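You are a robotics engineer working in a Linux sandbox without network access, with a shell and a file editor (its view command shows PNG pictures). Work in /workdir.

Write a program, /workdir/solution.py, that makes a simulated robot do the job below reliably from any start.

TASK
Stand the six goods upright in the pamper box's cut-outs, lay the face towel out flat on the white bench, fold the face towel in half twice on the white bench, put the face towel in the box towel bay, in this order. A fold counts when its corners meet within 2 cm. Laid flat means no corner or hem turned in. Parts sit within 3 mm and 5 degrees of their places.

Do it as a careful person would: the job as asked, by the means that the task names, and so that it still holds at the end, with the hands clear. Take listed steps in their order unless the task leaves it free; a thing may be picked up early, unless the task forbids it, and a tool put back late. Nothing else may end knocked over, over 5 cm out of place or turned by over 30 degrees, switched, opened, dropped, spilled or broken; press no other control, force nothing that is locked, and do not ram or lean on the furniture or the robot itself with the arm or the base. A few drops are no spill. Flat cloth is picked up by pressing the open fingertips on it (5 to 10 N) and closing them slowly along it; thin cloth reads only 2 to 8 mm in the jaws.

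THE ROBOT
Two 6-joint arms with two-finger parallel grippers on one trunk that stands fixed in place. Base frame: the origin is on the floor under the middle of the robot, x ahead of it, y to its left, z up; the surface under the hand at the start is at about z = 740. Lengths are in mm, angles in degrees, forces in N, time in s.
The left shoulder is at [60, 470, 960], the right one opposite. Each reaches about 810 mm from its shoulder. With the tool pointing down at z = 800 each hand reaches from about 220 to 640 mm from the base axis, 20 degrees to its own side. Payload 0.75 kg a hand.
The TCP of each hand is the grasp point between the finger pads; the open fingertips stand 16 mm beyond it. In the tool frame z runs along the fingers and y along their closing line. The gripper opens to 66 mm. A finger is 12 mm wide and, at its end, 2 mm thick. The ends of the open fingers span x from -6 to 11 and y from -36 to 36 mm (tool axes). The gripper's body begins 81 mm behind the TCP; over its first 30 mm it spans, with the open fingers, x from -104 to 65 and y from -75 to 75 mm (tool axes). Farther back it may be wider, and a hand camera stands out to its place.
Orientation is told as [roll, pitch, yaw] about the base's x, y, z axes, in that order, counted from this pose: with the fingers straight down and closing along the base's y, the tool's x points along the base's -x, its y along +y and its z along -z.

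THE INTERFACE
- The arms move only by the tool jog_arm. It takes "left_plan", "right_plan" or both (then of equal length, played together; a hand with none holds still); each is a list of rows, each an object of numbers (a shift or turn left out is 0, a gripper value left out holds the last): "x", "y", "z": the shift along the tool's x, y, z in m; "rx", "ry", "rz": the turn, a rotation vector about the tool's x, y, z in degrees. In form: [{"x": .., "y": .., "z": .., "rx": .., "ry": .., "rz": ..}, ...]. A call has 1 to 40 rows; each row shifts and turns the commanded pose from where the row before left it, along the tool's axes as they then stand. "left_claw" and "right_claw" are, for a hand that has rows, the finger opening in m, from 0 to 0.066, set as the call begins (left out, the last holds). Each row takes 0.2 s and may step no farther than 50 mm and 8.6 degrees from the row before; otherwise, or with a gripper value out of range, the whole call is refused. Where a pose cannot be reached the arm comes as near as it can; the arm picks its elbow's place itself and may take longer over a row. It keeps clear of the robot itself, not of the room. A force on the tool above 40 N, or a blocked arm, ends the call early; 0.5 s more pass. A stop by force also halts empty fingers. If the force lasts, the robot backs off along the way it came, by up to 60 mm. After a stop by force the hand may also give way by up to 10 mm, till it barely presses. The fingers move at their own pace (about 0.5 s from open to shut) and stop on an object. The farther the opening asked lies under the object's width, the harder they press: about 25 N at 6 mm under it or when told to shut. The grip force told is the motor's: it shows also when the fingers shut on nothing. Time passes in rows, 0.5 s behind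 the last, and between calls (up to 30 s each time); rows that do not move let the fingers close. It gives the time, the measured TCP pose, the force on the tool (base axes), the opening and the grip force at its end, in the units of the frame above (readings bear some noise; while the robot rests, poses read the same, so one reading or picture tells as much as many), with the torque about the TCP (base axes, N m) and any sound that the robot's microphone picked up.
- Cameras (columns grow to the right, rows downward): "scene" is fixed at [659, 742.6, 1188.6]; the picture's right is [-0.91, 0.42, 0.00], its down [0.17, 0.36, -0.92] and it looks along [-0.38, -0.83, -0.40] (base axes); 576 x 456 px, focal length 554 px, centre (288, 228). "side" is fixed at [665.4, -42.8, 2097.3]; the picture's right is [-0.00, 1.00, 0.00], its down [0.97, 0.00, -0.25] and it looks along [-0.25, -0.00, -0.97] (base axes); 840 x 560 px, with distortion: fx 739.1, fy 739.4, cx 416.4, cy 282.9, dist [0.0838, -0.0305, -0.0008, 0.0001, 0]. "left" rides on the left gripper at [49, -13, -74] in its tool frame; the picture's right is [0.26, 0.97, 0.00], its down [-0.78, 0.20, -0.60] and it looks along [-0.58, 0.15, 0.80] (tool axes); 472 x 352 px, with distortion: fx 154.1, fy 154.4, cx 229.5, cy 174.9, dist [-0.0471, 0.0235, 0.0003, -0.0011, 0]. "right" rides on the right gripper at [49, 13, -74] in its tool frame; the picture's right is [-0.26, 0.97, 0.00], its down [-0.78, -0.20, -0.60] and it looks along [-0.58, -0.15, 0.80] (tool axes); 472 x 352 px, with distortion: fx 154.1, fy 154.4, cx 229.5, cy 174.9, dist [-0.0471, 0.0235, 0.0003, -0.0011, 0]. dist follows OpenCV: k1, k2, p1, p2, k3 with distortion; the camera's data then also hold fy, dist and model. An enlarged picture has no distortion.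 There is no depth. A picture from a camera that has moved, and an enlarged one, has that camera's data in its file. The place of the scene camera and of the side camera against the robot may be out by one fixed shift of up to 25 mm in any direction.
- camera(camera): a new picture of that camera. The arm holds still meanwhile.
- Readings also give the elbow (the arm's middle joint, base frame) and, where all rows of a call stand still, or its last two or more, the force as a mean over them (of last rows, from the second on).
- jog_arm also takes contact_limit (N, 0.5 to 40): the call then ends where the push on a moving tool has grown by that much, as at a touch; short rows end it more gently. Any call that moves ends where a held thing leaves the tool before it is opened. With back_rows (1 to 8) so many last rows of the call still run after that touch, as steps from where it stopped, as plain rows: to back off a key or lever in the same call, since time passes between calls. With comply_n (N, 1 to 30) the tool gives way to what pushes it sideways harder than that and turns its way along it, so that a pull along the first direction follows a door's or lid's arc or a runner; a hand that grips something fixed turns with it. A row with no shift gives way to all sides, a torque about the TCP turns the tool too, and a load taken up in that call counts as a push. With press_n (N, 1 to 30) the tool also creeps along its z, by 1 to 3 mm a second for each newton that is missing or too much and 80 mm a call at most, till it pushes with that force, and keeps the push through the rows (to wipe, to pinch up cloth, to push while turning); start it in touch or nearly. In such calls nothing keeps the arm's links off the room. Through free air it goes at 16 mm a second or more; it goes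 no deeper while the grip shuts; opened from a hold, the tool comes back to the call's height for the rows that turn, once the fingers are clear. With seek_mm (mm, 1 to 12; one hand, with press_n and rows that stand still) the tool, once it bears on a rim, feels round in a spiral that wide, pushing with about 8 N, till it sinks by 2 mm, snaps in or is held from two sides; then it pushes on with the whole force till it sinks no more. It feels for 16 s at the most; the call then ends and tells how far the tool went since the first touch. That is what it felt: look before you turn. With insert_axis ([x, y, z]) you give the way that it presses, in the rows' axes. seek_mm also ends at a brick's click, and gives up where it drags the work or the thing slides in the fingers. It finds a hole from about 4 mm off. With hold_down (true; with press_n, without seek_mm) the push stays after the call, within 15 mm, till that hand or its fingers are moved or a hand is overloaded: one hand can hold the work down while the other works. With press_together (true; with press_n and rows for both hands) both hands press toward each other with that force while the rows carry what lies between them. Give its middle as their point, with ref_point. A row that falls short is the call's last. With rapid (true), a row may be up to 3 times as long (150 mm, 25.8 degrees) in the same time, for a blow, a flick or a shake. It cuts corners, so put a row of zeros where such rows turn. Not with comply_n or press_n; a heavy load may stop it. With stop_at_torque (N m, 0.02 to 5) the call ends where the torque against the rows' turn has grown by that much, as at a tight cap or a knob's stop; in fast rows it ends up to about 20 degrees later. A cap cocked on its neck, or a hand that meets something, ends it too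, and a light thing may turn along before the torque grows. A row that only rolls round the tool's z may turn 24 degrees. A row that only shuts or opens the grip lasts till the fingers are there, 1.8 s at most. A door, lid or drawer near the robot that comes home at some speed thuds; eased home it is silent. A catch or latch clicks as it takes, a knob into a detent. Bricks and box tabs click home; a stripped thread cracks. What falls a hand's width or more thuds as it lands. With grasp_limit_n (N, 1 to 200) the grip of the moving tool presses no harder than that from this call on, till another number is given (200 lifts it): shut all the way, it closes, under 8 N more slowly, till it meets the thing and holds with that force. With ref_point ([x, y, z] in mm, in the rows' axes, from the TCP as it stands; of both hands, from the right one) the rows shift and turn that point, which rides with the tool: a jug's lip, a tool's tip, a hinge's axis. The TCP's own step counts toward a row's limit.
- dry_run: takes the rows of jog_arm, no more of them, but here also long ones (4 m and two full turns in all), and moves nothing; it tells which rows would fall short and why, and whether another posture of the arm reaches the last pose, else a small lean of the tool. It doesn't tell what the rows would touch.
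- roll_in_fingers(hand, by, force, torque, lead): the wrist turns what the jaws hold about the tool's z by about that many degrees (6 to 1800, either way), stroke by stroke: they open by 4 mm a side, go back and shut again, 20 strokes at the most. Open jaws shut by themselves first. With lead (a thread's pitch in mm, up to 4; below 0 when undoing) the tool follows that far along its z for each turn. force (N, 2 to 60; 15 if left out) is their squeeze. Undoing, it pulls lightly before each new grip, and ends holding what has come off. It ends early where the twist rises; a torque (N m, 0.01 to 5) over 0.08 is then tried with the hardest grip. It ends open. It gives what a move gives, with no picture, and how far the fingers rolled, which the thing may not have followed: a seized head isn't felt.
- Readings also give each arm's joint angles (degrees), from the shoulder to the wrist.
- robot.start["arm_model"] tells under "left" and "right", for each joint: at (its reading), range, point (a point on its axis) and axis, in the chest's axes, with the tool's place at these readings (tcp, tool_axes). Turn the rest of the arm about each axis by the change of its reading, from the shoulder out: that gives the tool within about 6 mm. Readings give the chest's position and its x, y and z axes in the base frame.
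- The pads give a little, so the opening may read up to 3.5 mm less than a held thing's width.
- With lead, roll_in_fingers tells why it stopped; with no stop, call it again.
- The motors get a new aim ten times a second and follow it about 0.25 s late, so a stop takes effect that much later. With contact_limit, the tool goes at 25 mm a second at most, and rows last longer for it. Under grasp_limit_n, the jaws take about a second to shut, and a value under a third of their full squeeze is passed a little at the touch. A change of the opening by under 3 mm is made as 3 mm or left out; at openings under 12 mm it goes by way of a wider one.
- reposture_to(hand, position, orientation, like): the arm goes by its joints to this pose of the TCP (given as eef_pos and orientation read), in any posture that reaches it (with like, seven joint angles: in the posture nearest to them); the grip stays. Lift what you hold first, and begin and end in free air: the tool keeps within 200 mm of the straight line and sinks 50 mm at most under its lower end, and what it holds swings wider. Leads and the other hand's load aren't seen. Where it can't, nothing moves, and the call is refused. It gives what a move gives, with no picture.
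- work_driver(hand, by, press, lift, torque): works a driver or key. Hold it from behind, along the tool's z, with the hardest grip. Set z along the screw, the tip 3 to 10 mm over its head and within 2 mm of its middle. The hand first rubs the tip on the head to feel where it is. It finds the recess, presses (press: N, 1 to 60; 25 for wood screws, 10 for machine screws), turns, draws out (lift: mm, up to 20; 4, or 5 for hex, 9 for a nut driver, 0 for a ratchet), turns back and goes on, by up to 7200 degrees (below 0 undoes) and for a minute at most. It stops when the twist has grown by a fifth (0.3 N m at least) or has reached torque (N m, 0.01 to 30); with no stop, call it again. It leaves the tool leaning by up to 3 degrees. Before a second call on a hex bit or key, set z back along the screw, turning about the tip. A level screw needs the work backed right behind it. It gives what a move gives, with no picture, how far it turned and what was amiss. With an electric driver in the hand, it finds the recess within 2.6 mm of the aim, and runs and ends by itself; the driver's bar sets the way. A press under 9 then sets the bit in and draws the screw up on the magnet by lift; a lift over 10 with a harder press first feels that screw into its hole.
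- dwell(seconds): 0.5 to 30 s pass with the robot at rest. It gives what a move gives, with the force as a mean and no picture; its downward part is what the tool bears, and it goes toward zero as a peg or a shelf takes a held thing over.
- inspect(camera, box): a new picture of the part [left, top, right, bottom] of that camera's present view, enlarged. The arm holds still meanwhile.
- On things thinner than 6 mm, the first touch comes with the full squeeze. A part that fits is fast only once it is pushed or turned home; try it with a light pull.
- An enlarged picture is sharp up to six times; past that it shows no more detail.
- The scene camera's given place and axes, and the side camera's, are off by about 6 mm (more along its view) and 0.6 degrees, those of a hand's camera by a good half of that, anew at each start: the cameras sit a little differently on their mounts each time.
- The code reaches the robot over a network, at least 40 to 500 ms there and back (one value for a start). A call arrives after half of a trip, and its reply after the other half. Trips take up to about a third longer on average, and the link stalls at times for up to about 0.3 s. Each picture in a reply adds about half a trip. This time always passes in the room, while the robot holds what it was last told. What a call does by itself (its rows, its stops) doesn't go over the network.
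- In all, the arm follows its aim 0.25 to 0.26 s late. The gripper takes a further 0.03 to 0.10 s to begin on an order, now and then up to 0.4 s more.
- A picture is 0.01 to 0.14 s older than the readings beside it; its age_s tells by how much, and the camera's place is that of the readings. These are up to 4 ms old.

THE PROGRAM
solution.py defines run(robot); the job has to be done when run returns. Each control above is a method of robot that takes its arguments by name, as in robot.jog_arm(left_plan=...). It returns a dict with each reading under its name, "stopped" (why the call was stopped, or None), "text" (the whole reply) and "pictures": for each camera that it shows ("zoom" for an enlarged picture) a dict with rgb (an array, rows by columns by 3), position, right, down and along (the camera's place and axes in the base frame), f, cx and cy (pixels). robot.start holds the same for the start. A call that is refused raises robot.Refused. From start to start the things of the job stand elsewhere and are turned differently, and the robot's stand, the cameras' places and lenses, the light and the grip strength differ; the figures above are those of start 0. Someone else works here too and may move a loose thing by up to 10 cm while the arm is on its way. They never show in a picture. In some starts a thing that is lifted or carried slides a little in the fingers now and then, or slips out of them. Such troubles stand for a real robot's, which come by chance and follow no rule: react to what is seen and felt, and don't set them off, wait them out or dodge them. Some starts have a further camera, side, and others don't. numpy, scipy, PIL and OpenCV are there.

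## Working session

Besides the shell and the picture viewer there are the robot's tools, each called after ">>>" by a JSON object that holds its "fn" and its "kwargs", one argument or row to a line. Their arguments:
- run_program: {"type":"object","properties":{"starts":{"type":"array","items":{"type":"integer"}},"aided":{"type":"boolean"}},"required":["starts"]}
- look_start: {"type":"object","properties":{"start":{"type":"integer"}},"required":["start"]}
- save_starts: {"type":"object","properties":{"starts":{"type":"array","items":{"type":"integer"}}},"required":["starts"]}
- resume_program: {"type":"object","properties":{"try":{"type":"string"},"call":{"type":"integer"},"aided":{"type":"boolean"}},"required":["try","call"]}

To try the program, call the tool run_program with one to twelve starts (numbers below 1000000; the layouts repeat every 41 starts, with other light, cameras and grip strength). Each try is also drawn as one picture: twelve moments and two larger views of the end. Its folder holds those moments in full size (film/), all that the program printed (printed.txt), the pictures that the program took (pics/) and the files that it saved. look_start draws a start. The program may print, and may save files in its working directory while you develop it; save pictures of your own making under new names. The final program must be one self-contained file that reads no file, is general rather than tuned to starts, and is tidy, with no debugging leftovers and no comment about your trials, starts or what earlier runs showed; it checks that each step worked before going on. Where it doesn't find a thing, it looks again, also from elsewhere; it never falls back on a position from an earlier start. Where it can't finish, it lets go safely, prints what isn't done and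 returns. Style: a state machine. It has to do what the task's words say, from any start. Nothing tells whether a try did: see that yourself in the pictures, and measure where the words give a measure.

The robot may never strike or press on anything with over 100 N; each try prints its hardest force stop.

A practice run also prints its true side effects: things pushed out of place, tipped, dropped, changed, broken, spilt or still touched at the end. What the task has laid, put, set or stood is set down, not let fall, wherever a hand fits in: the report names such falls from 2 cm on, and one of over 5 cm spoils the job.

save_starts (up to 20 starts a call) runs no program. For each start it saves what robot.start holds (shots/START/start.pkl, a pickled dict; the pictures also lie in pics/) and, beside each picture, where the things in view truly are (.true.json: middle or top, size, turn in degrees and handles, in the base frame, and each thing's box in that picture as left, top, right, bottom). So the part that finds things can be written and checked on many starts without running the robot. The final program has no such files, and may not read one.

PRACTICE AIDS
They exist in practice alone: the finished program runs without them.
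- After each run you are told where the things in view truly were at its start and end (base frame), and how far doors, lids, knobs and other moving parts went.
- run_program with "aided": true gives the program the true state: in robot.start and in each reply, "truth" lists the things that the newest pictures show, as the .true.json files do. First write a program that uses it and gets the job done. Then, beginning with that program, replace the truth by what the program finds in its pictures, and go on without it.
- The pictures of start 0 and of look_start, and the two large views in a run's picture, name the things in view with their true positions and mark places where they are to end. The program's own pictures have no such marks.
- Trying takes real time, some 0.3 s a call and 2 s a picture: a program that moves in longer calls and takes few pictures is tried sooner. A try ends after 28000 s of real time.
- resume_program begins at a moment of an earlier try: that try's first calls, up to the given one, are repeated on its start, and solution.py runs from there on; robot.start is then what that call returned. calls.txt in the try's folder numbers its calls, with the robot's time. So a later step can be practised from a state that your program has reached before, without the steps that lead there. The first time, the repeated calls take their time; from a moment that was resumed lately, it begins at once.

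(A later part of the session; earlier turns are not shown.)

View /workdir/dbg/a.png

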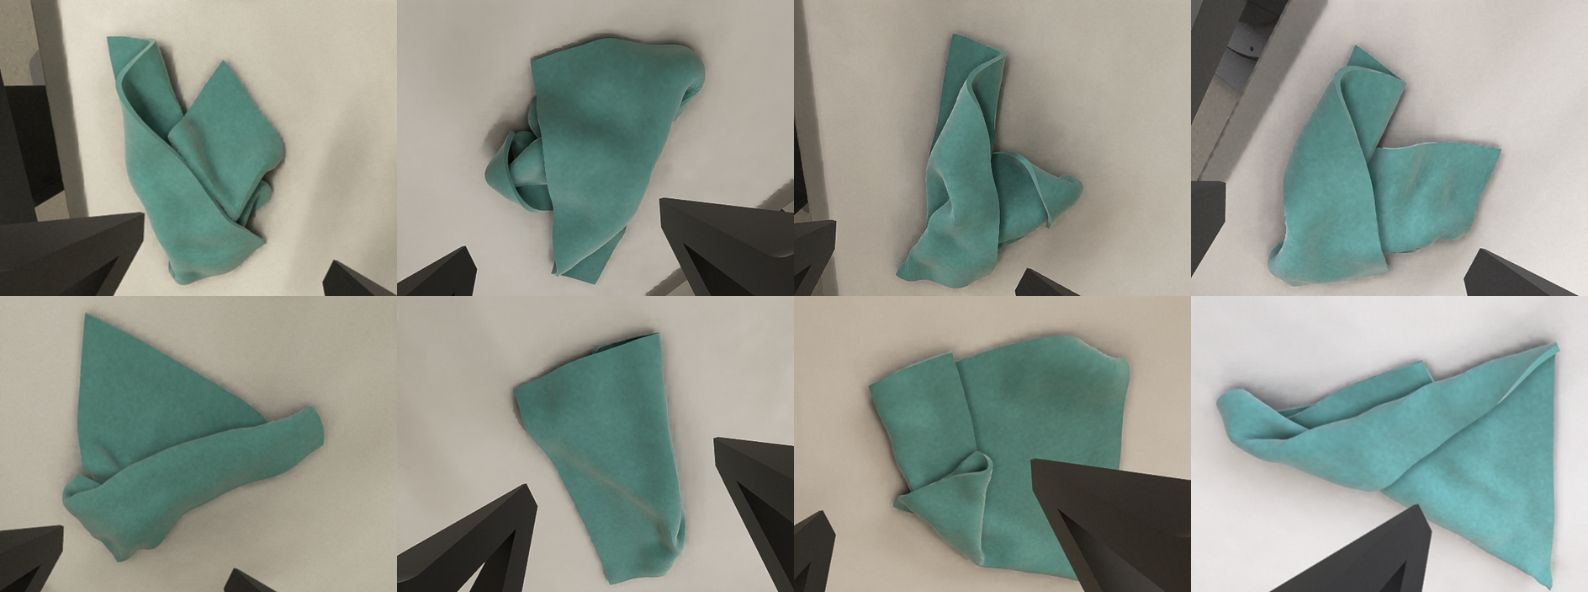

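```bash
cd /workdir && wc -l src/*.py exp/hook.py && cat src/80_towel.py
```

```text
    10 src/00_head.py
   280 src/10_arm.py
   179 src/20_shapes.py
   130 src/30_view.py
   209 src/40_find.py
   115 src/45_cloth.py
    99 src/50_rig.py
   151 src/60_plan.py
   439 src/70_goods.py
   412 src/80_towel.py
    68 src/90_job.py
   117 exp/hook.py
  2209 total
# ------------------------------------------------------------------ the towel

MIDLINE = 20.0


def hanging(arm, x, z, half, way, least=0):
    """The pose in which a hand holds its end of a hem that runs from left to right and is to go this way along x."""
    return arm.reaching([x, MIDLINE + arm.side * half, z], -arm.side * (90 + 45 * way), least)


def laying_way(tips):
    """Which way along x to lay the towel down so that it keeps its upper face up."""
    return 1 if np.cross(tips[1].place - tips[0].place, toward(tips[0].inward) + toward(tips[1].inward))[2] < 0 else -1


def pair_routes(arms, tips):
    """Each hand's poses from rest to a pinch across its tip and on to hanging, or None if they can't be gone."""
    options, way = [], laying_way(tips)
    for arm, tip, other in zip(arms, tips, tips[::-1]):
        spot, routes = tip.place + 20 * toward(tip.inward) + UP * 2, []
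        for lean in (0, 10, -10, 20):
            T = tips_at(spot, tip.inward, lean, tip.inward)
            beside = shifted(T, 50 * unit(tip.place - other.place) + UP * 110)
            if spot[0] > 255 and min(arm.ease(T), arm.ease(shifted(T, UP * 110))) > 1:
                lifted = hanging(arm, 450, 1080, 120, way, 20 * (way < 0))
                routes.append((lean ** 2 / 15, [resting(arm), beside, shifted(T, UP * 110), T, shifted(T, UP * 90), lifted]))
        options.append(routes)
    for left, right in sorted(product(*options), key=lambda pair: pair[0][0] + pair[1][0]):
        routes = dict(zip(arms, (left[1], right[1])))
        if room_along(routes) > 8:
            return routes
    return None


def backed_off(T):
    """The poses by which the open fingers leave the cloth."""
    return [shifted(T @ pose([0, 0, -30]), UP * rise) for rise in (0, 70)]


def fold_pose(arm, corners, folds, lean, share):
    """A hand's pose on the arc from its near corner to the far one, where the fingers lean back toward the fold."""
    near, far = corners[[3, 2] if arm.side > 0 else [0, 1]]
    ahead = unit(corners[1] + corners[2] - corners[0] - corners[3])
    left = np.cross(UP, ahead)
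    bite, short, inside, rise = PAR["fold"][folds][arm.name]
    lean = share * lean - (1 - share) * PAR["lean0"][folds]
    start = near + bite * (ahead - left * arm.side) + UP * 2
    end = far - short * ahead - inside * arm.side * left + UP * rise
    place = start + (end - start) * (1 - np.cos(np.pi * share)) / 2 + UP * 75 * np.sin(np.pi * share)
    facing = heading(ahead) + arm.side * (70 * share - 125)
    slant = (22 * share + folds * (15 - 7 * share)) * toward(facing) + lean * toward(facing - 90 * arm.side)
    return tips_at(place, facing + 180 * folds, np.linalg.norm(slant), heading(slant))


def peeking(arm, corners, folds):
    """The pose at the top of the arc from which a hand sees its far corner past the fingers."""
    ahead, place = heading(corners[1] - corners[0]), apply(fold_pose(arm, corners, folds, 0, 0.5), FINGERTIPS)
    return tips_at(place, ahead + arm.side * (107 if folds else -100), 20, ahead - 68 * arm.side)


def stow_route(arm, box):
    """How to lay the folded towel, which hangs by a corner, along a diagonal of the bay: (worth, side, poses)."""
    middle, options = apply(box, BAY_MIDDLE), []
    goods = [(good, box @ good.seat) for good in GOODS]
    for way, side, lean in product(yaw_of(box) + np.array([45, 135]), (-90, 90), (40, 32, 24, 16)):
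        course = [(55, 235, 0), (50, 170, 0), (5, 135, 0.3), (-42, 80, 0.75), (-PAR["end3"], PAR["rise3"] + lean / 2, 1)]
        route = [tips_at(middle + along * toward(way) + UP * rise, way + side, lean * share, way) for along, rise, share in course]
        ease = arm.ease_along(route + backed_off(route[-1]))
        points = apply(route[-1], hand_points(PAR['open3']))
        room = min(clearance(points, [(BOX, box), *goods]) * 3, points[:, 0].min() - 205)
        options.append((min(ease, room, 4) * 10 + lean + min(ease, 15) / 2 - side / 45, side, route))
    return max(options, key=first)


class Folding:
    """The states that lay the towel out, fold it and put it away. Each gives the next state."""

    def see_towel(self, count):
        """Find the towel, first where it was last; keeps its outline and gives so many close views of it."""
        for place in [self.towel_place, *([x, y, BENCH] for y in (400, 100, -200) for x in (380, 600))]:
            place = np.array(place, float)
            wide = level(Chart(place[:2] - 200, place[:2] + 201, 50).spots.reshape(-1, 2), BENCH)
            try:
                rough = Outline(self.views_of(wide, 1, 1040), place, 420)
            except Trouble:
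                continue
            if rough.area > 5000:
                break
        else:
            raise Trouble("the towel is not to be seen")
        views = []
        for more in (count, 2, 2):
            rim = rough.points[::20]
            views += self.views_of(np.vstack([rim + 25 * unit(rim - rough.middle), (rim + rough.middle)[::3] / 2]), more, 960)
            rough = self.outline = Outline(views, rough.middle, 280)
            self.towel_place = rough.middle
            log("towel", rough.middle, rough.area / SIDE ** 2, rough.sure.mean(), len(views))
            if rough.sure.mean() > 0.97:
                return views
        raise Trouble("the towel's outline is not to be seen all round")

    def see_corner(self, arm, corners, k, z=BENCH + 3):
        """Where the towel's edges meet near one of its expected corners, in a new view from where the hand is."""
        corner = corners[k]
        ways = [unit(corners[other % 4] - corner) for other in (k - 1, k + 1)]
        view = self.rig.look(arm, corner + level(oblong(150, 150), 0))
        outline = Outline([view], corner, 100, z)
        found = crossing(*[outline.line(corner + 15 * way, corner + 65 * way, 24) for way in ways])
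        log("corner", arm.name, k, found, found - corner)
        return found

    def lower(self, holds, opening, press=0.3):
        """Set the open fingertips down at {arm: pose}."""
        rig = self.rig
        rig.travel({arm: shifted(T, UP * 50) for arm, T in holds.items()}, BENCH + 110, claws=dict.fromkeys(holds, opening))
        rig.move({arm: [shifted(T, UP * 16)] for arm, T in holds.items()}, 10)
        for arm in holds:
            arm.learn(0.7)
        rig.move({arm: [T] for arm, T in holds.items()}, 6, press=press)
        log("down", *[(arm.name, _fmt(arm.tips - apply(T, FINGERTIPS)), _fmt(arm.force)) for arm, T in holds.items()])
        if any(np.linalg.norm(arm.tips - apply(T, FINGERTIPS)) > 25 for arm, T in holds.items()):
            raise Trouble("the fingers did not get down to the towel")

    def pinch(self, holds, opening, press=0.3, sweep=0.0):
        """Pinch up the cloth at {arm: pose}; with sweep the outer finger comes to the inner one, which holds the layers down."""
        def opened(T, share):
            outward = T[:3, 1] * np.sign(T[:3, 1] @ (T[:3, 3] - self.outline.middle))
            return shifted(T, (sweep * at_height(outward, 0) + UP * abs(outward[2])) * share * opening / 2)

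        self.lower({arm: opened(T, 1) for arm, T in holds.items()}, opening, press)
        log("jaws", _jaws(holds))
        for share in PAR["steps"] if sweep else (0,):
            aims = {arm: [arm.command(opened(T, share), press)] * 3 for arm, T in holds.items()}
            with suppress(Stopped):
                self.rig.play(aims, dict.fromkeys(holds, opening * share))
            log("jaws", [arm.opening for arm in holds], *[_fmt(arm.tips - apply(T, FINGERTIPS)) for arm, T in holds.items()], _jaws(holds))
        log("pinched", [(arm.opening, arm.squeeze) for arm in holds], _tw())
        self.check_hold(holds)

    def check_hold(self, arms):
        if any(arm.opening < 1.5 for arm in arms):
            raise Trouble("the fingers have no hold of the towel")

    def let_go(self, arms, opening=66):
        self.way_down = None
        self.rig.grip(dict.fromkeys(arms, opening))
        self.rig.move({arm: backed_off(arm.goal) for arm in arms}, 14)

    def inspect_towel(self):
        """See how the towel lies and go on from there."""
        self.look_again = self.inspect_towel
        self.looks += 1
        if self.looks > PAR["looks"]:
            return self.give_up("the towel would not lie as it should")
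        self.views = self.see_towel(2 if self.folds else 4)
        if self.folds == 2:
            return self.bring_quarter if self.misshape(146, 146) < 30 else self.unfold
        if self.folds == 1:
            return self.bring_half if self.misshape(SIDE, 146) < 25 else self.unfold
        self.open_side = 0.0
        return self.bring_flat if self.misshape(SIDE, SIDE) < 40 else self.choose_tips

    def misshape(self, length, width):
        """How far the towel is from a smooth oblong; keeps its corners, the open side running from corner 1 to corner 2."""
        try:
            corners = self.outline.corners()
        except Trouble:
            return np.inf
        sides = (corners + np.roll(corners, -1, 0)) / 2 - corners.mean(0)
        self.corners = corners = np.roll(corners, 1 - np.argmax(unit(sides) @ toward(self.open_side) - np.linalg.norm(sides, axis=1) / 100), 0)
        self.sides = np.linalg.norm(corners - np.roll(corners, -1, 0), axis=1)
        gaps = np.linalg.norm(self.outline.points - corners[:, None], axis=2).min(1)
        log("shape", self.sides, gaps, self.outline.area / length / width, corners[:, :2], _tw())
        if gaps.max() > (30 if self.folds else 14) or self.outline.area < 0.85 * length * width:
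            return np.inf
        log("creases", creases(self.views, corners, BENCH + 6 * 2 ** self.folds, 12 + 8 * self.folds))
        if creases(self.views, corners, BENCH + 6 * 2 ** self.folds, 12 + 8 * self.folds) > 50:
            return np.inf
        self.open_side = heading(corners[2] - corners[1]) - 90
        return abs(self.sides - [width, length, width, length]).max()

    def choose_tips(self):
        """Choose the two tips that are most likely neighbouring corners, and bring them within reach of both hands."""
        arms, middle = self.rig.arms, self.outline.middle
        tips = sorted(find_tips(self.views, middle), key=lambda tip: -tip.merit)[:5]
        tips += [bulge for bulge in self.outline.bulges() if all(np.linalg.norm(bulge.place - tip.place) > 25 for tip in tips)]
        log("tips", *[_fmt([*tip.place[:2], tip.inward, tip.merit]) for tip in tips], _tw())

        def worth(pair):
            tried = sum(np.linalg.norm(tip.place - place) < 20 for tip in pair for place in self.pinched)
            near = (pair[0].place + pair[1].place)[0] / 2
            return sum(np.log(tip.merit) + np.linalg.norm(tip.place - middle) / 250 for tip in pair) - near / 600 - tried / 2

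        pairs = [(a, b) for a, b in permutations(tips, 2) if 120 < np.linalg.norm(a.place - b.place) < SIDE + 30 and a.place[1] > b.place[1] - 40]
        for pair in sorted(pairs, key=worth, reverse=True)[:8]:
            self.routes, self.way = pair_routes(arms, pair), laying_way(pair)
            log("pair", pair[0].place, pair[1].place, bool(self.routes))
            if self.routes:
                self.pinched += [tip.place for tip in pair]
                return self.spread
            between, nearest = (pair[0].place + pair[1].place) / 2, self.outline.points[:, 0].min()
            shifts = [[x, y - between[1], 0] for x in range(-240, 161, 20) for y in range(-60, 161, 20)]
            for shift in sorted(np.array(shifts), key=np.linalg.norm):
                if nearest + shift[0] > min(nearest, max(self.front - 80, 210)) - 1 and all(
                        pair_routes(arms, [tip.moved(pose(shift + slip)) for tip in pair]) for slip in ([8, 8, 0], [8, -8, 0], [-8, 0, 0])):
                    self.drag(shift + 12 * unit(shift))
                    return self.inspect_towel
        self.drag(np.array([max(self.front + 130, 420), MIDLINE, BENCH]) - middle, 60, 0)
        return self.inspect_towel

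    def drag(self, shift, angle=0.0, lead=0.7):
        """Press the open fingertips on the towel, toward its leading side, and slide and turn it as far as one hand can."""
        rig, middle = self.rig, self.outline.middle
        ahead = self.outline.points - middle
        spot = middle + lead * ahead[np.argmax(ahead @ unit(shift) - 2 * abs(np.cross(unit(shift), ahead)[:, 2]))]
        spot[0] = max(spot[0], 262)
        motion = [upright(middle + share * shift, share * angle) @ pose(-middle) for share in np.linspace(0, 1, 7)]
        plans = []
        for arm, facing, lean in product(rig.arms, range(-180, 180, 30), (0, 15, 30)):
            poses = [T @ tips_at(spot, facing, lean, facing) for T in motion]
            fine = np.minimum.accumulate([arm.ease_along([A, B]) > 1 and B[0, 3] > 255 for A, B in zip(poses[:1] + poses, poses)]).sum()
            awkward = abs(wrap(facing + angle / 2 - arm.bearing(spot))) / 500 + arm.distance(spot) / 2000 + lean / 100
            plans.append((fine - awkward, arm, poses[:fine]))
        _, arm, poses = max(plans, key=first)
        if len(poses) < 2:
            raise Trouble("the towel is out of reach")
        self.touch(arm, poses[0], 66)
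        height = UP * (arm.tips[2] - BENCH)
        rig.move({arm: [shifted(T, height) for T in poses[1:]]}, 15, press=0.4)
        log("dragged", arm.name, len(poses), arm.tips - apply(poses[-1], FINGERTIPS), arm.force, _jaws([arm]), _err(toward(0)))
        rig.shift(arm, UP * 80, 14)
        self.towel_place = apply(motion[len(poses) - 1], middle)
        self.open_side += yaw_of(motion[len(poses) - 1])

    def touch(self, arm, T, opening):
        """Come down toward a pose on the towel's ground till the open fingertips bear on the cloth."""
        self.rest(*[other for other in self.rig.arms if other is not arm])
        self.lower({arm: shifted(T, UP * 42)}, opening, 0.5)
        while arm.goal[2, 3] - arm.now[2, 3] > 1 and arm.goal[2, 3] > T[2, 3] + 2:
            self.rig.shift(arm, -UP * 5, 5, press=0.5)
        log("touch", arm.tips[2] - BENCH, arm.force, _jaws([arm]))

    def unfold(self):
        """Pinch the top layer toward the open corner, lift it till the towel hangs open, and lay it down to begin anew."""
        rig, arm, outline = self.rig, self.rig.right, self.outline
        way = toward(self.open_side - 45 * (self.folds == 2))
        spots = [outline.middle + along * way for along in np.linspace(0.6 * ((outline.points - outline.middle) @ way).max(), 0, 4)]
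        plans = []
        for (k, spot), facing, lean in product(enumerate(spots), range(-180, 180, 15), (0, 15)):
            T = tips_at(floor_at(self.box, spot), facing, lean, facing)
            room = clearance(apply(shifted(T, UP * 12), hand_points(50)), self.obstacles())
            if spot[0] > 255 and room > 4 and arm.ease_along([T, shifted(T, UP * 150)]) > 1:
                plans.append((k + lean / 15 + abs(wrap(facing - arm.bearing(spot))) / 100, T))
        if not plans:
            self.drag(np.array([max(self.front + 130, 420), -60, BENCH]) - outline.middle, 0, 0)
            return self.inspect_towel
        T = min(plans, key=first)[1]
        self.touch(arm, T, 50)
        rig.grip({arm: 0})
        log("unfold", arm.opening, _tw())
        self.check_hold([arm])
        near = max(self.front + 60, 340)
        course = [arm.reaching([near + x, -30, z], 40) for x, z in ((170, 1100), (150, 1000), (70, 860), (0, 775))]
        self.folds, self.stowed, self.look_again = 0, False, self.inspect_towel
        self.towel_place, self.way_down = np.array([near + 130, -30, BENCH]), {arm: course}
        rig.move({arm: [arm.reaching(at_height(arm.tips, 1130), yaw_of(T) + 180), *course]}, 18)
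        self.let_go([arm])
        log("unfolded", _snap("laid"))
        return self.inspect_towel

    def spread(self):
        """Lift the towel by two tips, draw it taut between them and lay it down, trailing it over the bench."""
        rig, way = self.rig, self.way
        self.rest()
        rig.move({arm: route[1:3] for arm, route in self.routes.items()}, claws=dict.fromkeys(rig.arms, 50))
        self.pinch({arm: route[3] for arm, route in self.routes.items()}, 50)
        near = max(self.front + 5, 275)
        begin, end = (665, near + 30) if way < 0 else (255, near + SIDE + 5)
        course = [(0, 1025), (0.11, 998), (0.29, 940), (0.58, 845), (0.87, 767), (1, 752)]
        self.towel_place, self.pinched, self.ironed = np.array([near + SIDE / 2, MIDLINE, BENCH]), [], 0
        self.way_down = {arm: [hanging(arm, 450, z, 120, way) for z in (950, 790)] for arm in rig.arms}
        rig.move({arm: route[4:5] for arm, route in self.routes.items()}, 15)
        rig.move({arm: route[5:] for arm, route in self.routes.items()}, 20)
        for half in range(120, 181, 6):
            rig.move({arm: [hanging(arm, begin, 1050, half, way)] for arm in rig.arms}, 20)
            log("hang", half, rig.left.tips - rig.right.tips, [arm.opening for arm in rig.arms], _tw())
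            if 2 * half - (rig.left.tips - rig.right.tips)[1] > 11:
                break
        rig.move({arm: [hanging(arm, begin + share * (end - begin), z, half, way) for share, z in course] for arm in rig.arms}, 20)
        log("lying", way, rig.left.tips, rig.right.tips)
        self.let_go(rig.arms)
        log("laid", _snap("laid"))
        return self.inspect_towel

    def can_fold(self, corners):
        """Whether both hands reach these corners; keeps how far they can lean back at the far ones."""
        near = corners[:, 0].min() - max(self.front, 258)
        for self.lean in (32, 24, 16, 8)[:2 + 2 * (near < 22)]:
            if all(arm.ease(fold_pose(arm, corners, self.folds, self.lean, share)) > 1 for arm in self.rig.arms for share in (0, 0.5, 1)):
                return near > -6
        return False

    def way_to_folding(self):
        return np.array([max(self.front, 258) + 10 - self.corners[:, 0].min(), MIDLINE - self.corners[:, 1].mean(), 0])

    def bring_flat(self):
        """Draw the last waves out of the towel, and bring it to where both hands can fold it."""
        flat = self.sides.min() > SIDE - 14 and self.outline.area > 0.95 * SIDE ** 2
        if flat and self.can_fold(self.corners):
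            return self.fold
        self.ironed += 1
        if abs(self.open_side) > 15 or self.ironed > 3:
            return self.choose_tips
        shift = self.way_to_folding()
        if not flat:
            way = toward(self.open_side + 90 * (self.sides.argmin() % 2))
            shift = way * (SIDE + 8 - self.sides.min()) * (1 if shift @ way > 12 else -1)
        self.drag(shift)
        return self.inspect_towel

    def bring_half(self):
        """Turn the halved towel's open side to the right, and bring it to where both hands can fold it."""
        angle, corners = wrap(-90 - self.open_side), np.roll(self.corners, -1, 0)
        if abs(angle) > 10:
            self.drag(np.array([max(self.front, 258) + 165, MIDLINE, BENCH]) - corners.mean(0), angle, 0)
        elif self.can_fold(corners):
            self.corners = corners
            return self.fold
        else:
            self.drag(self.way_to_folding(), angle / 2, 0.4)
        return self.inspect_towel

    def fold(self):
        """Carry the two near corners over to the far ones."""
        rig, corners, edges = self.rig, self.corners.copy(), BENCH + 3 + 4 * self.folds
        ahead = heading(corners[1] - corners[0])

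        def arc(*tenths):
            return {arm: [fold_pose(arm, corners, self.folds, self.lean, k / 10) for k in tenths] for arm in rig.arms}

        self.rest()
        rig.move({arm: [shifted(T, [0, 120 * arm.side, 180]), shifted(T, UP * 90)] for arm, (T,) in arc(0).items()}, claws=dict.fromkeys(rig.arms, 66))
        corners[[3, 0]] = [self.see_corner(arm, self.corners, k, edges) for arm, k in zip(rig.arms, (3, 0))]
        log("before", self.folds, _err(toward(ahead - 90)))
        self.pinch({arm: T for arm, (T,) in arc(0).items()}, PAR["wide"][self.folds], 0.3, PAR["sweep"][self.folds])
        log("bite", *[_fmt((arm.tips - corners[k]) @ about(2, ahead)[:3, :2]) for arm, k in zip(rig.arms, (3, 0))])
        self.way_down = arc(4, 2, 0)
        rig.move({arm: [*route, peeking(arm, corners, self.folds)] for arm, route in arc(1, 2, 3).items()}, 20)
        self.check_hold(rig.arms)
        log("jaws", _jaws(rig.arms))
        corners[[2, 1]] = [self.see_corner(arm, self.corners, k, edges) for arm, k in zip(rig.arms, (2, 1))]
        rig.move(arc(7, 8, 9, 10), 14)
        log("jaws", _jaws(rig.arms))
        log("over", *[_fmt((arm.tips - corners[k]) @ about(2, ahead)[:3, :3]) for arm, k in zip(rig.arms, (2, 1))], _snap("over"))
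        self.check_hold(rig.arms)
        self.folds += 1
        self.open_side, self.towel_place = ahead, corners.mean(0) + toward(ahead) * SIDE / 4
        self.let_go(rig.arms, PAR["open1"])
        log(f"fold{self.folds}", self.lean, _snap(f"fold{self.folds}"), _err(toward(ahead)))
        return self.inspect_towel

    def bring_quarter(self):
        """Bring the folded towel to where the right hand can lift it by its open corner."""
        shift = np.array([max(self.front + 105, 380), -60, BENCH]) - self.corners.mean(0)
        angle = wrap(-45 - self.open_side)
        if np.linalg.norm(shift) < 40 and abs(angle) < 20:
            return self.stow
        self.drag(shift, angle, 0)
        return self.inspect_towel

    def stow(self):
        """Lift the folded towel by its open corner and lay it into the bay along a diagonal."""
        rig, arm = self.rig, self.rig.right
        self.find_box()
        _, side, route = stow_route(arm, self.box)
        inward = heading(self.corners[3] - self.corners[1])
        rig.travel({arm: tips_at(self.corners[1] + 10 * toward(inward) + UP * 100, inward + side, 14, inward)}, HIGH, 40, {arm: 66})
        spot = self.see_corner(arm, self.corners, 1, BENCH + 9) + PAR["in3"] * toward(inward) + UP * PAR["z3"]
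        log("before stow", _err(toward(inward)))

        def held(along, rise, lean):
            return tips_at(spot + along * toward(inward) + UP * rise, inward + side, lean, inward)

        self.pinch({arm: held(0, 0, PAR["lean3"])}, 66, 0.6, PAR["sweep"][2])
        self.way_down = {arm: [held(70, 160, 0), held(40, 90, 14), held(0, 15, 35)]}
        rig.move({arm: [held(50, 100, 14), held(70, 230, 0)]}, 15)
        self.check_hold([arm])
        log("jaws", _jaws([arm]))
        log("route", side, min(map(arm.ease, route)), 180 - lean_of(route[-1]), _tw())
        rig.move({arm: route[:1]}, 25)
        self.check_hold([arm])
        self.way_down, self.look_again = {arm: route[-2:]}, self.inspect_bay
        self.open_side = heading(route[-1][:3, 3] - route[0][:3, 3]) + 45
        rig.move({arm: route[1:]}, 12)
        log("released", _jaws([arm]), _tw())
        self.let_go([arm], PAR["open3"])
        self.rest(arm)
        log("stowed", _snap("stowed"), _err(toward(0)))
        return self.inspect_bay

    def inspect_bay(self):
        """See that the towel lies folded inside the bay."""
        self.find_box()
        middle = apply(self.box, BAY_MIDDLE)
        self.views = self.views_of(apply(self.box, level(oblong(220, 220), 20) + BAY_MIDDLE), 3, 960, [self.rig.right])
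        self.outline = Outline(self.views, middle, 170, BENCH + 22, -1.05)
        reach = abs(apply(inverse(self.box), self.outline.points) - BAY_MIDDLE)[:, :2].max()
        log("bay", reach, _corner_views(self, middle))
        self.stowed = reach < 102
        if self.stowed and self.misshape(150, 150) < 25 or self.looks > PAR["looks"] - 8:
            return self.return_box
        return self.unfold
```

```bash
cd /workdir && cat src/90_job.py exp/hook.py exp/r.py exp/p.py build.sh show.sh
```

```text
# ------------------------------------------------------------------ the job


class Job(Packing, Folding):
    """The state machine: each state does one step, checks it and gives the next state."""

    def __init__(self, robot):
        self.rig = Rig(robot)
        self.look_again, self.failure = self.calibrate, None
        self.box = self.home = self.held = self.way_down = None
        self.loose, self.seated, self.restood, self.pinched = {}, [], set(), []
        self.towel_place, self.open_side = np.array([400.0, 280.0, BENCH]), 0.0
        self.troubles = self.steps = self.looks = self.ironed = self.folds = 0
        self.stowed = False

    def work(self, state):
        while state:
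            log("==", state.__name__, _state(self, state))
            self.steps += 1
            try:
                state = state() if self.steps != 300 else self.give_up("the steps go round in circles")
            except (Trouble, self.rig.robot.Refused) as trouble:
                log("TROUBLE", trouble)
                self.troubles += 1
                state = self.recover if self.troubles < PAR["troubles"] else self.give_up(str(trouble))
        self.report()

    def give_up(self, reason):
        """Leave the job: let go, bring the box back and lift the hands away, as far as that works."""
        if self.failure:
            return None
        self.failure, self.troubles = reason, PAR["troubles"] - 4
        self.look_again = self.finish if self.home is None or self.loose else self.return_box
        return self.recover

    def recover(self):
        """Set down what the hands still hold, lift them clear and look again."""
        rig = self.rig
        way, self.way_down = self.way_down, None
        if way:
            rig.move(way, 15)
        if self.held is not None and rig.right.opening > self.grasp.width - 8:
            return self.put_back
        self.held = None
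        rig.grip({arm: min(66, arm.opening + 30) for arm in rig.arms})
        rig.move({arm: [shifted(arm.goal, UP * max(0, 900 - arm.goal[2, 3]))] for arm in rig.arms}, 14)
        rig.resync(*rig.arms)
        return self.look_again

    def finish(self):
        """See that the goods still stand in their cut-outs, and lift the hands away."""
        if not self.failure:
            self.look_again = self.survey
            self.check_seats(self.seated)
        self.rest()
        return None

    def report(self):
        undone = [f"the {good.name} is not in its cut-out" for good in GOODS if good not in self.seated]
        undone += ["the towel is not folded twice"] * (self.folds < 2) + ["the towel is not in the bay"] * (not self.stowed)
        if self.failure:
            print(f"Stopped because {self.failure}.", "Not done: " + "; ".join(undone or ["tidying up"]) + ".")


def run(robot):
    job = Job(robot)
    log("start", _begin(job))
    job.work(job.calibrate)
import pickle as _pk, io as _io, os as _os
TRUTH={}
class Spy:
    def __init__(s,r): s.r=r;s.start=r.start;s.Refused=r.Refused;s.eat(r.start);_CLK[0]=0
    def eat(s,reply):
        _CLK[0]+=1;_CLK[1]=reply.get('clock',_CLK[1])
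        for t in reply.get('truth') or []: TRUTH[t['name'].split()[-1]]=t
        if reply.get('stopped'): log('STOPPED',reply['stopped'])
        with open('replies.txt','a') as f: f.write(f"--{_CLK[0]} "+str(reply.get('text',''))[:1500]+'\n')
        return reply
    def __getattr__(s,n): return lambda **k: s.eat(getattr(s.r,n)(**k))
_init=Rig.__init__
Rig.__init__=lambda self,robot:_init(self,Spy(robot))
_look=Rig.look
def _look2(self,arm,*a,**k):
    v=_look(self,arm,*a,**k)
    with open('views.pkl','ab') as f: _pk.dump(dict(call=_CLK[0],name=arm.name,reading=v.reading,opening=v.opening,offsets=arm.offsets,camera=arm.camera,lens=v.lens.__dict__,png=cv2.imencode('.png',v.rgb)[1],towel=TRUTH.get('towel')),f)
    return v
Rig.look=_look2
_KINDS=('Job','Rig','Arm','Lens','Grasp','View','Outline','Tip','Chart')
def _pack(o):
    if isinstance(o,Good): return ('#good',o.name)
    if isinstance(o,Spy): return None
    if type(o).__name__=='Arm': return ('#arm',o.name)
    if type(o).__name__ in _KINDS: return ('#obj',type(o).__name__,_pack(o.__dict__))
    if isinstance(o,dict): return ('#dict',[(_pack(k),_pack(v)) for k,v in o.items()])
    if isinstance(o,(list,set,tuple)): return ('#'+type(o).__name__,[_pack(v) for v in o])
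    if callable(o): return ('#method',o.__name__)
    return o
def _unpack(o,arms):
    if not isinstance(o,tuple): return o
    k=o[0]
    if k=='#good': return [g for g in GOODS if g.name==o[1]][0]
    if k=='#arm': return arms[o[1]]
    if k=='#method': return ('#m',o[1])
    if k=='#obj':
        x=object.__new__(globals()[o[1]]);x.__dict__.update(_unpack(o[2],arms));return x
    if k=='#dict': return {_unpack(a,arms):_unpack(b,arms) for a,b in o[1]}
    return {'#list':list,'#set':set,'#tuple':tuple}[k](_unpack(v,arms) for v in o[1])
def save_state(job,name):
    with open('states.pkl','ab') as f: _pk.dump((_CLK[0],name,{a.name:_pack(a.__dict__) for a in job.rig.arms},_pack(job)),f)
def load_state(robot,run,call):
    with open(f'/workdir/runs/{run}/states.pkl','rb') as f:
        found=None
        while True:
            try: s=_pk.load(f)
            except EOFError: break
            if s[0]==call and found is None: found=s
    arms={n:object.__new__(Arm) for n in found[2]}
    for n,a in arms.items(): a.__dict__.update(_unpack(found[2][n],arms))
    job=_unpack(found[3],arms)
    for k,v in list(job.__dict__.items()):
        if isinstance(v,tuple) and v[:1]==('#m',): setattr(job,k,getattr(job,v[1]))
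    if robot is not None: job.rig.robot=Spy(robot);_CLK[0]=call
    return job,found[1]
PAR=dict(looks=22,troubles=8,fold=[dict(left=(9,26,9,19),right=(9,27,22,19)),dict(left=(22,25,15,30),right=(24,23,15,30))],lean0=(0,13),wide=(50,56),sweep=(0,1,1),steps=(0.65,0.3,0,0),open1=34,in3=58,z3=2,lean3=20,end3=55,rise3=11,open3=28)
_JOB=[None];_SN={};SNAP=[('scene',)]
def _tw():
    t=TRUTH.get('towel')
    return f"| T {_fmt(t['own_corners']).replace('.0','')} open {t.get('lies_open')} top {t.get('top_z')}" if t else ''
def _err(way):
    t=TRUTH.get('towel')
    if not t: return ''
    c=np.array(t['own_corners']);way=unit(way);d=np.linalg.norm((c[:,None]-c)[...,:2],axis=2);M=np.array([way,np.cross(UP,way)]).T
    if d.max()>150:
        out=[]
        for i in range(4):
            j=np.argsort(d[i])[1]
            if (c[i,2],i)<(c[j,2],j): out.append(((c[i]@M)[1],_fmt((c[j]-c[i])@M)))
        return 'ERR(right,left) '+' '.join(o[1] for o in sorted(out))
    o=np.argsort(c[:,2]);return f'SPREAD {d.max():.1f} '+' '.join(f'{k}:{_fmt(((c[k]-c[o[0]])@M).round())}' for k in o)+f' z {c[o,2]-740}'
def _snap(tag):
    job=_JOB[0];rig=job.rig;t=TRUTH.get('towel')
    for c in SNAP[0]:
        if (c,) not in _SN:
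            try: _SN[(c,)]=rig.robot.start['pictures'][c] if c in rig.robot.start.get('pictures',{}) else rig.robot.camera(camera=c)['pictures'][c]
            except Exception: _SN[(c,)]=None
        p=_SN[(c,)]
        if p is None: continue
        at,size={'hang':([620,25,930],190),'hang3':(rig.right.tips-UP*90,130),'stowed':(apply(job.box,BAY_MIDDLE),130),'laid':(job.towel_place,180),'fold1':(job.towel_place,150),'over':(job.towel_place+[70,0,20],150)}.get(tag,(job.towel_place,110))
        L=Lens(p);px=L.project(apply(inverse(told_pose(p)),np.array(at,float)+[[x*size,y*size,z] for x in(-1,1) for y in(-1,1) for z in((-size,size) if 'hang' in tag else (0,40))]))
        box=[int(v) for v in (*np.clip(px.min(0),0,L.size-40),*np.clip(px.max(0),40,L.size))]
        try: z=rig.robot.inspect(camera=c,box=box)['pictures']['zoom']
        except Exception as e: log('nosnap',e);continue
        _SN['n']=_SN.get('n',0)+1;cv2.imwrite(f"s{_SN['n']:02}_{tag}.jpg",np.asarray(z['rgb'])[:,:,::-1])
    return _tw()

class _Until(BaseException): pass
UNTIL=None;CAP=1200;_N=[0]
def _begin(job): _JOB[0]=job;return ''
def _state(job,state):
    v=job.__dict__.pop('views',None)
    save_state(job,state.__name__)
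    if v is not None: job.views=v
    _N[0]+=1
    if _N[0]>1 and state.__name__==UNTIL: raise _Until()
    if _CLK[1]>CAP and job.folds==0 and not job.failure and state.__name__=='inspect_towel': job.looks=99
    return ''
JAWS=False
def _jaws(arms):
    if not JAWS: return ''
    rig=_JOB[0].rig
    for arm in arms:
        if arm.name not in JAWS: continue
        px=arm.lens.project(apply(inverse(arm.camera),FINGERTIPS+[[0,-55,-25],[0,55,-25],[0,-55,25],[0,55,25]]));c=px.mean(0)
        z=rig.robot.inspect(camera=arm.name,box=[int(c[0]-100),int(c[1]-85),int(c[0]+100),int(min(c[1]+65,350))])['pictures']['zoom']
        _SN['j']=_SN.get('j',0)+1;cv2.imwrite(f"j{_SN['j']:02}_{arm.name}.jpg",np.asarray(z['rgb'])[:,:,::-1])
    return ''

CYCLES=[1]
_ib=Folding.inspect_bay
def inspect_bay(self):
    nxt=_ib(self);CYCLES[0]-=1;log('verdict',nxt.__name__,_err(toward(self.open_side-45)))
    if CYCLES[0]>0 and not self.failure: self.looks=0;return self.unfold
    return self.return_box
Folding.inspect_bay=inspect_bay
def _corner_views(job,middle): return ''
def run(robot):
    job,_=load_state(robot,RUN,CALL);_JOB[0]=job
    for k,v in dict(towel_place=np.array([400.0,280.0,BENCH]),open_side=0.,looks=0,ironed=0,folds=0,troubles=0,way_down=None,look_again=job.inspect_towel).items():
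        if not hasattr(job,k): setattr(job,k,v)
    try: job.work(getattr(job,FROM or _))
    except _Until: pass
JAWS=('right',)
B=dict(BASE,lean=([0,22,30,48,66],[12,12,9,5.5,4]),inner=52,z=0,press=.8,steps=(62,44,26,0),out=20,last=[(0,26)],open=40)
VARS=[B]*5
#!/bin/sh
# build.sh final -> tidy solution.py ; build.sh [extra.py ...] -> solution.py with logging
cd /workdir
python3 - "$@" <<'P'
import glob,sys,re
parts=[open(f).read().strip('\n') for f in sorted(glob.glob('src/*.py'))]
s=parts[0]+'\n\n'+'\n\n\n'.join(parts[1:])+'\n'
lg=open('exp/log.py').read()
open('lib.py','w').write(s+lg+'\n_CLK[0]=-1\n')
if sys.argv[1:]==['final']: s=re.sub(r'(?m)^\s*log\(.*\n','',s) if False else ''.join(l for l in s.splitlines(True) if not l.lstrip().startswith('log('))
else:
    s+='\n\n'+lg+open('exp/hook.py').read()
    for f in sys.argv[1:]: s+='\n\n'+open(f).read()
open('solution.py','w').write(s)
compile(s,'solution.py','exec')
P
#!/bin/sh
cd /workdir; r=$(ls runs | tail -1 | cut -c1-3); cut -c1-250 runs/$r*/log.txt | sed 's/| T .*open/| open/' | grep -vE "jaws $|== |corner"; python3 jaws.py ${1:-$r}
```

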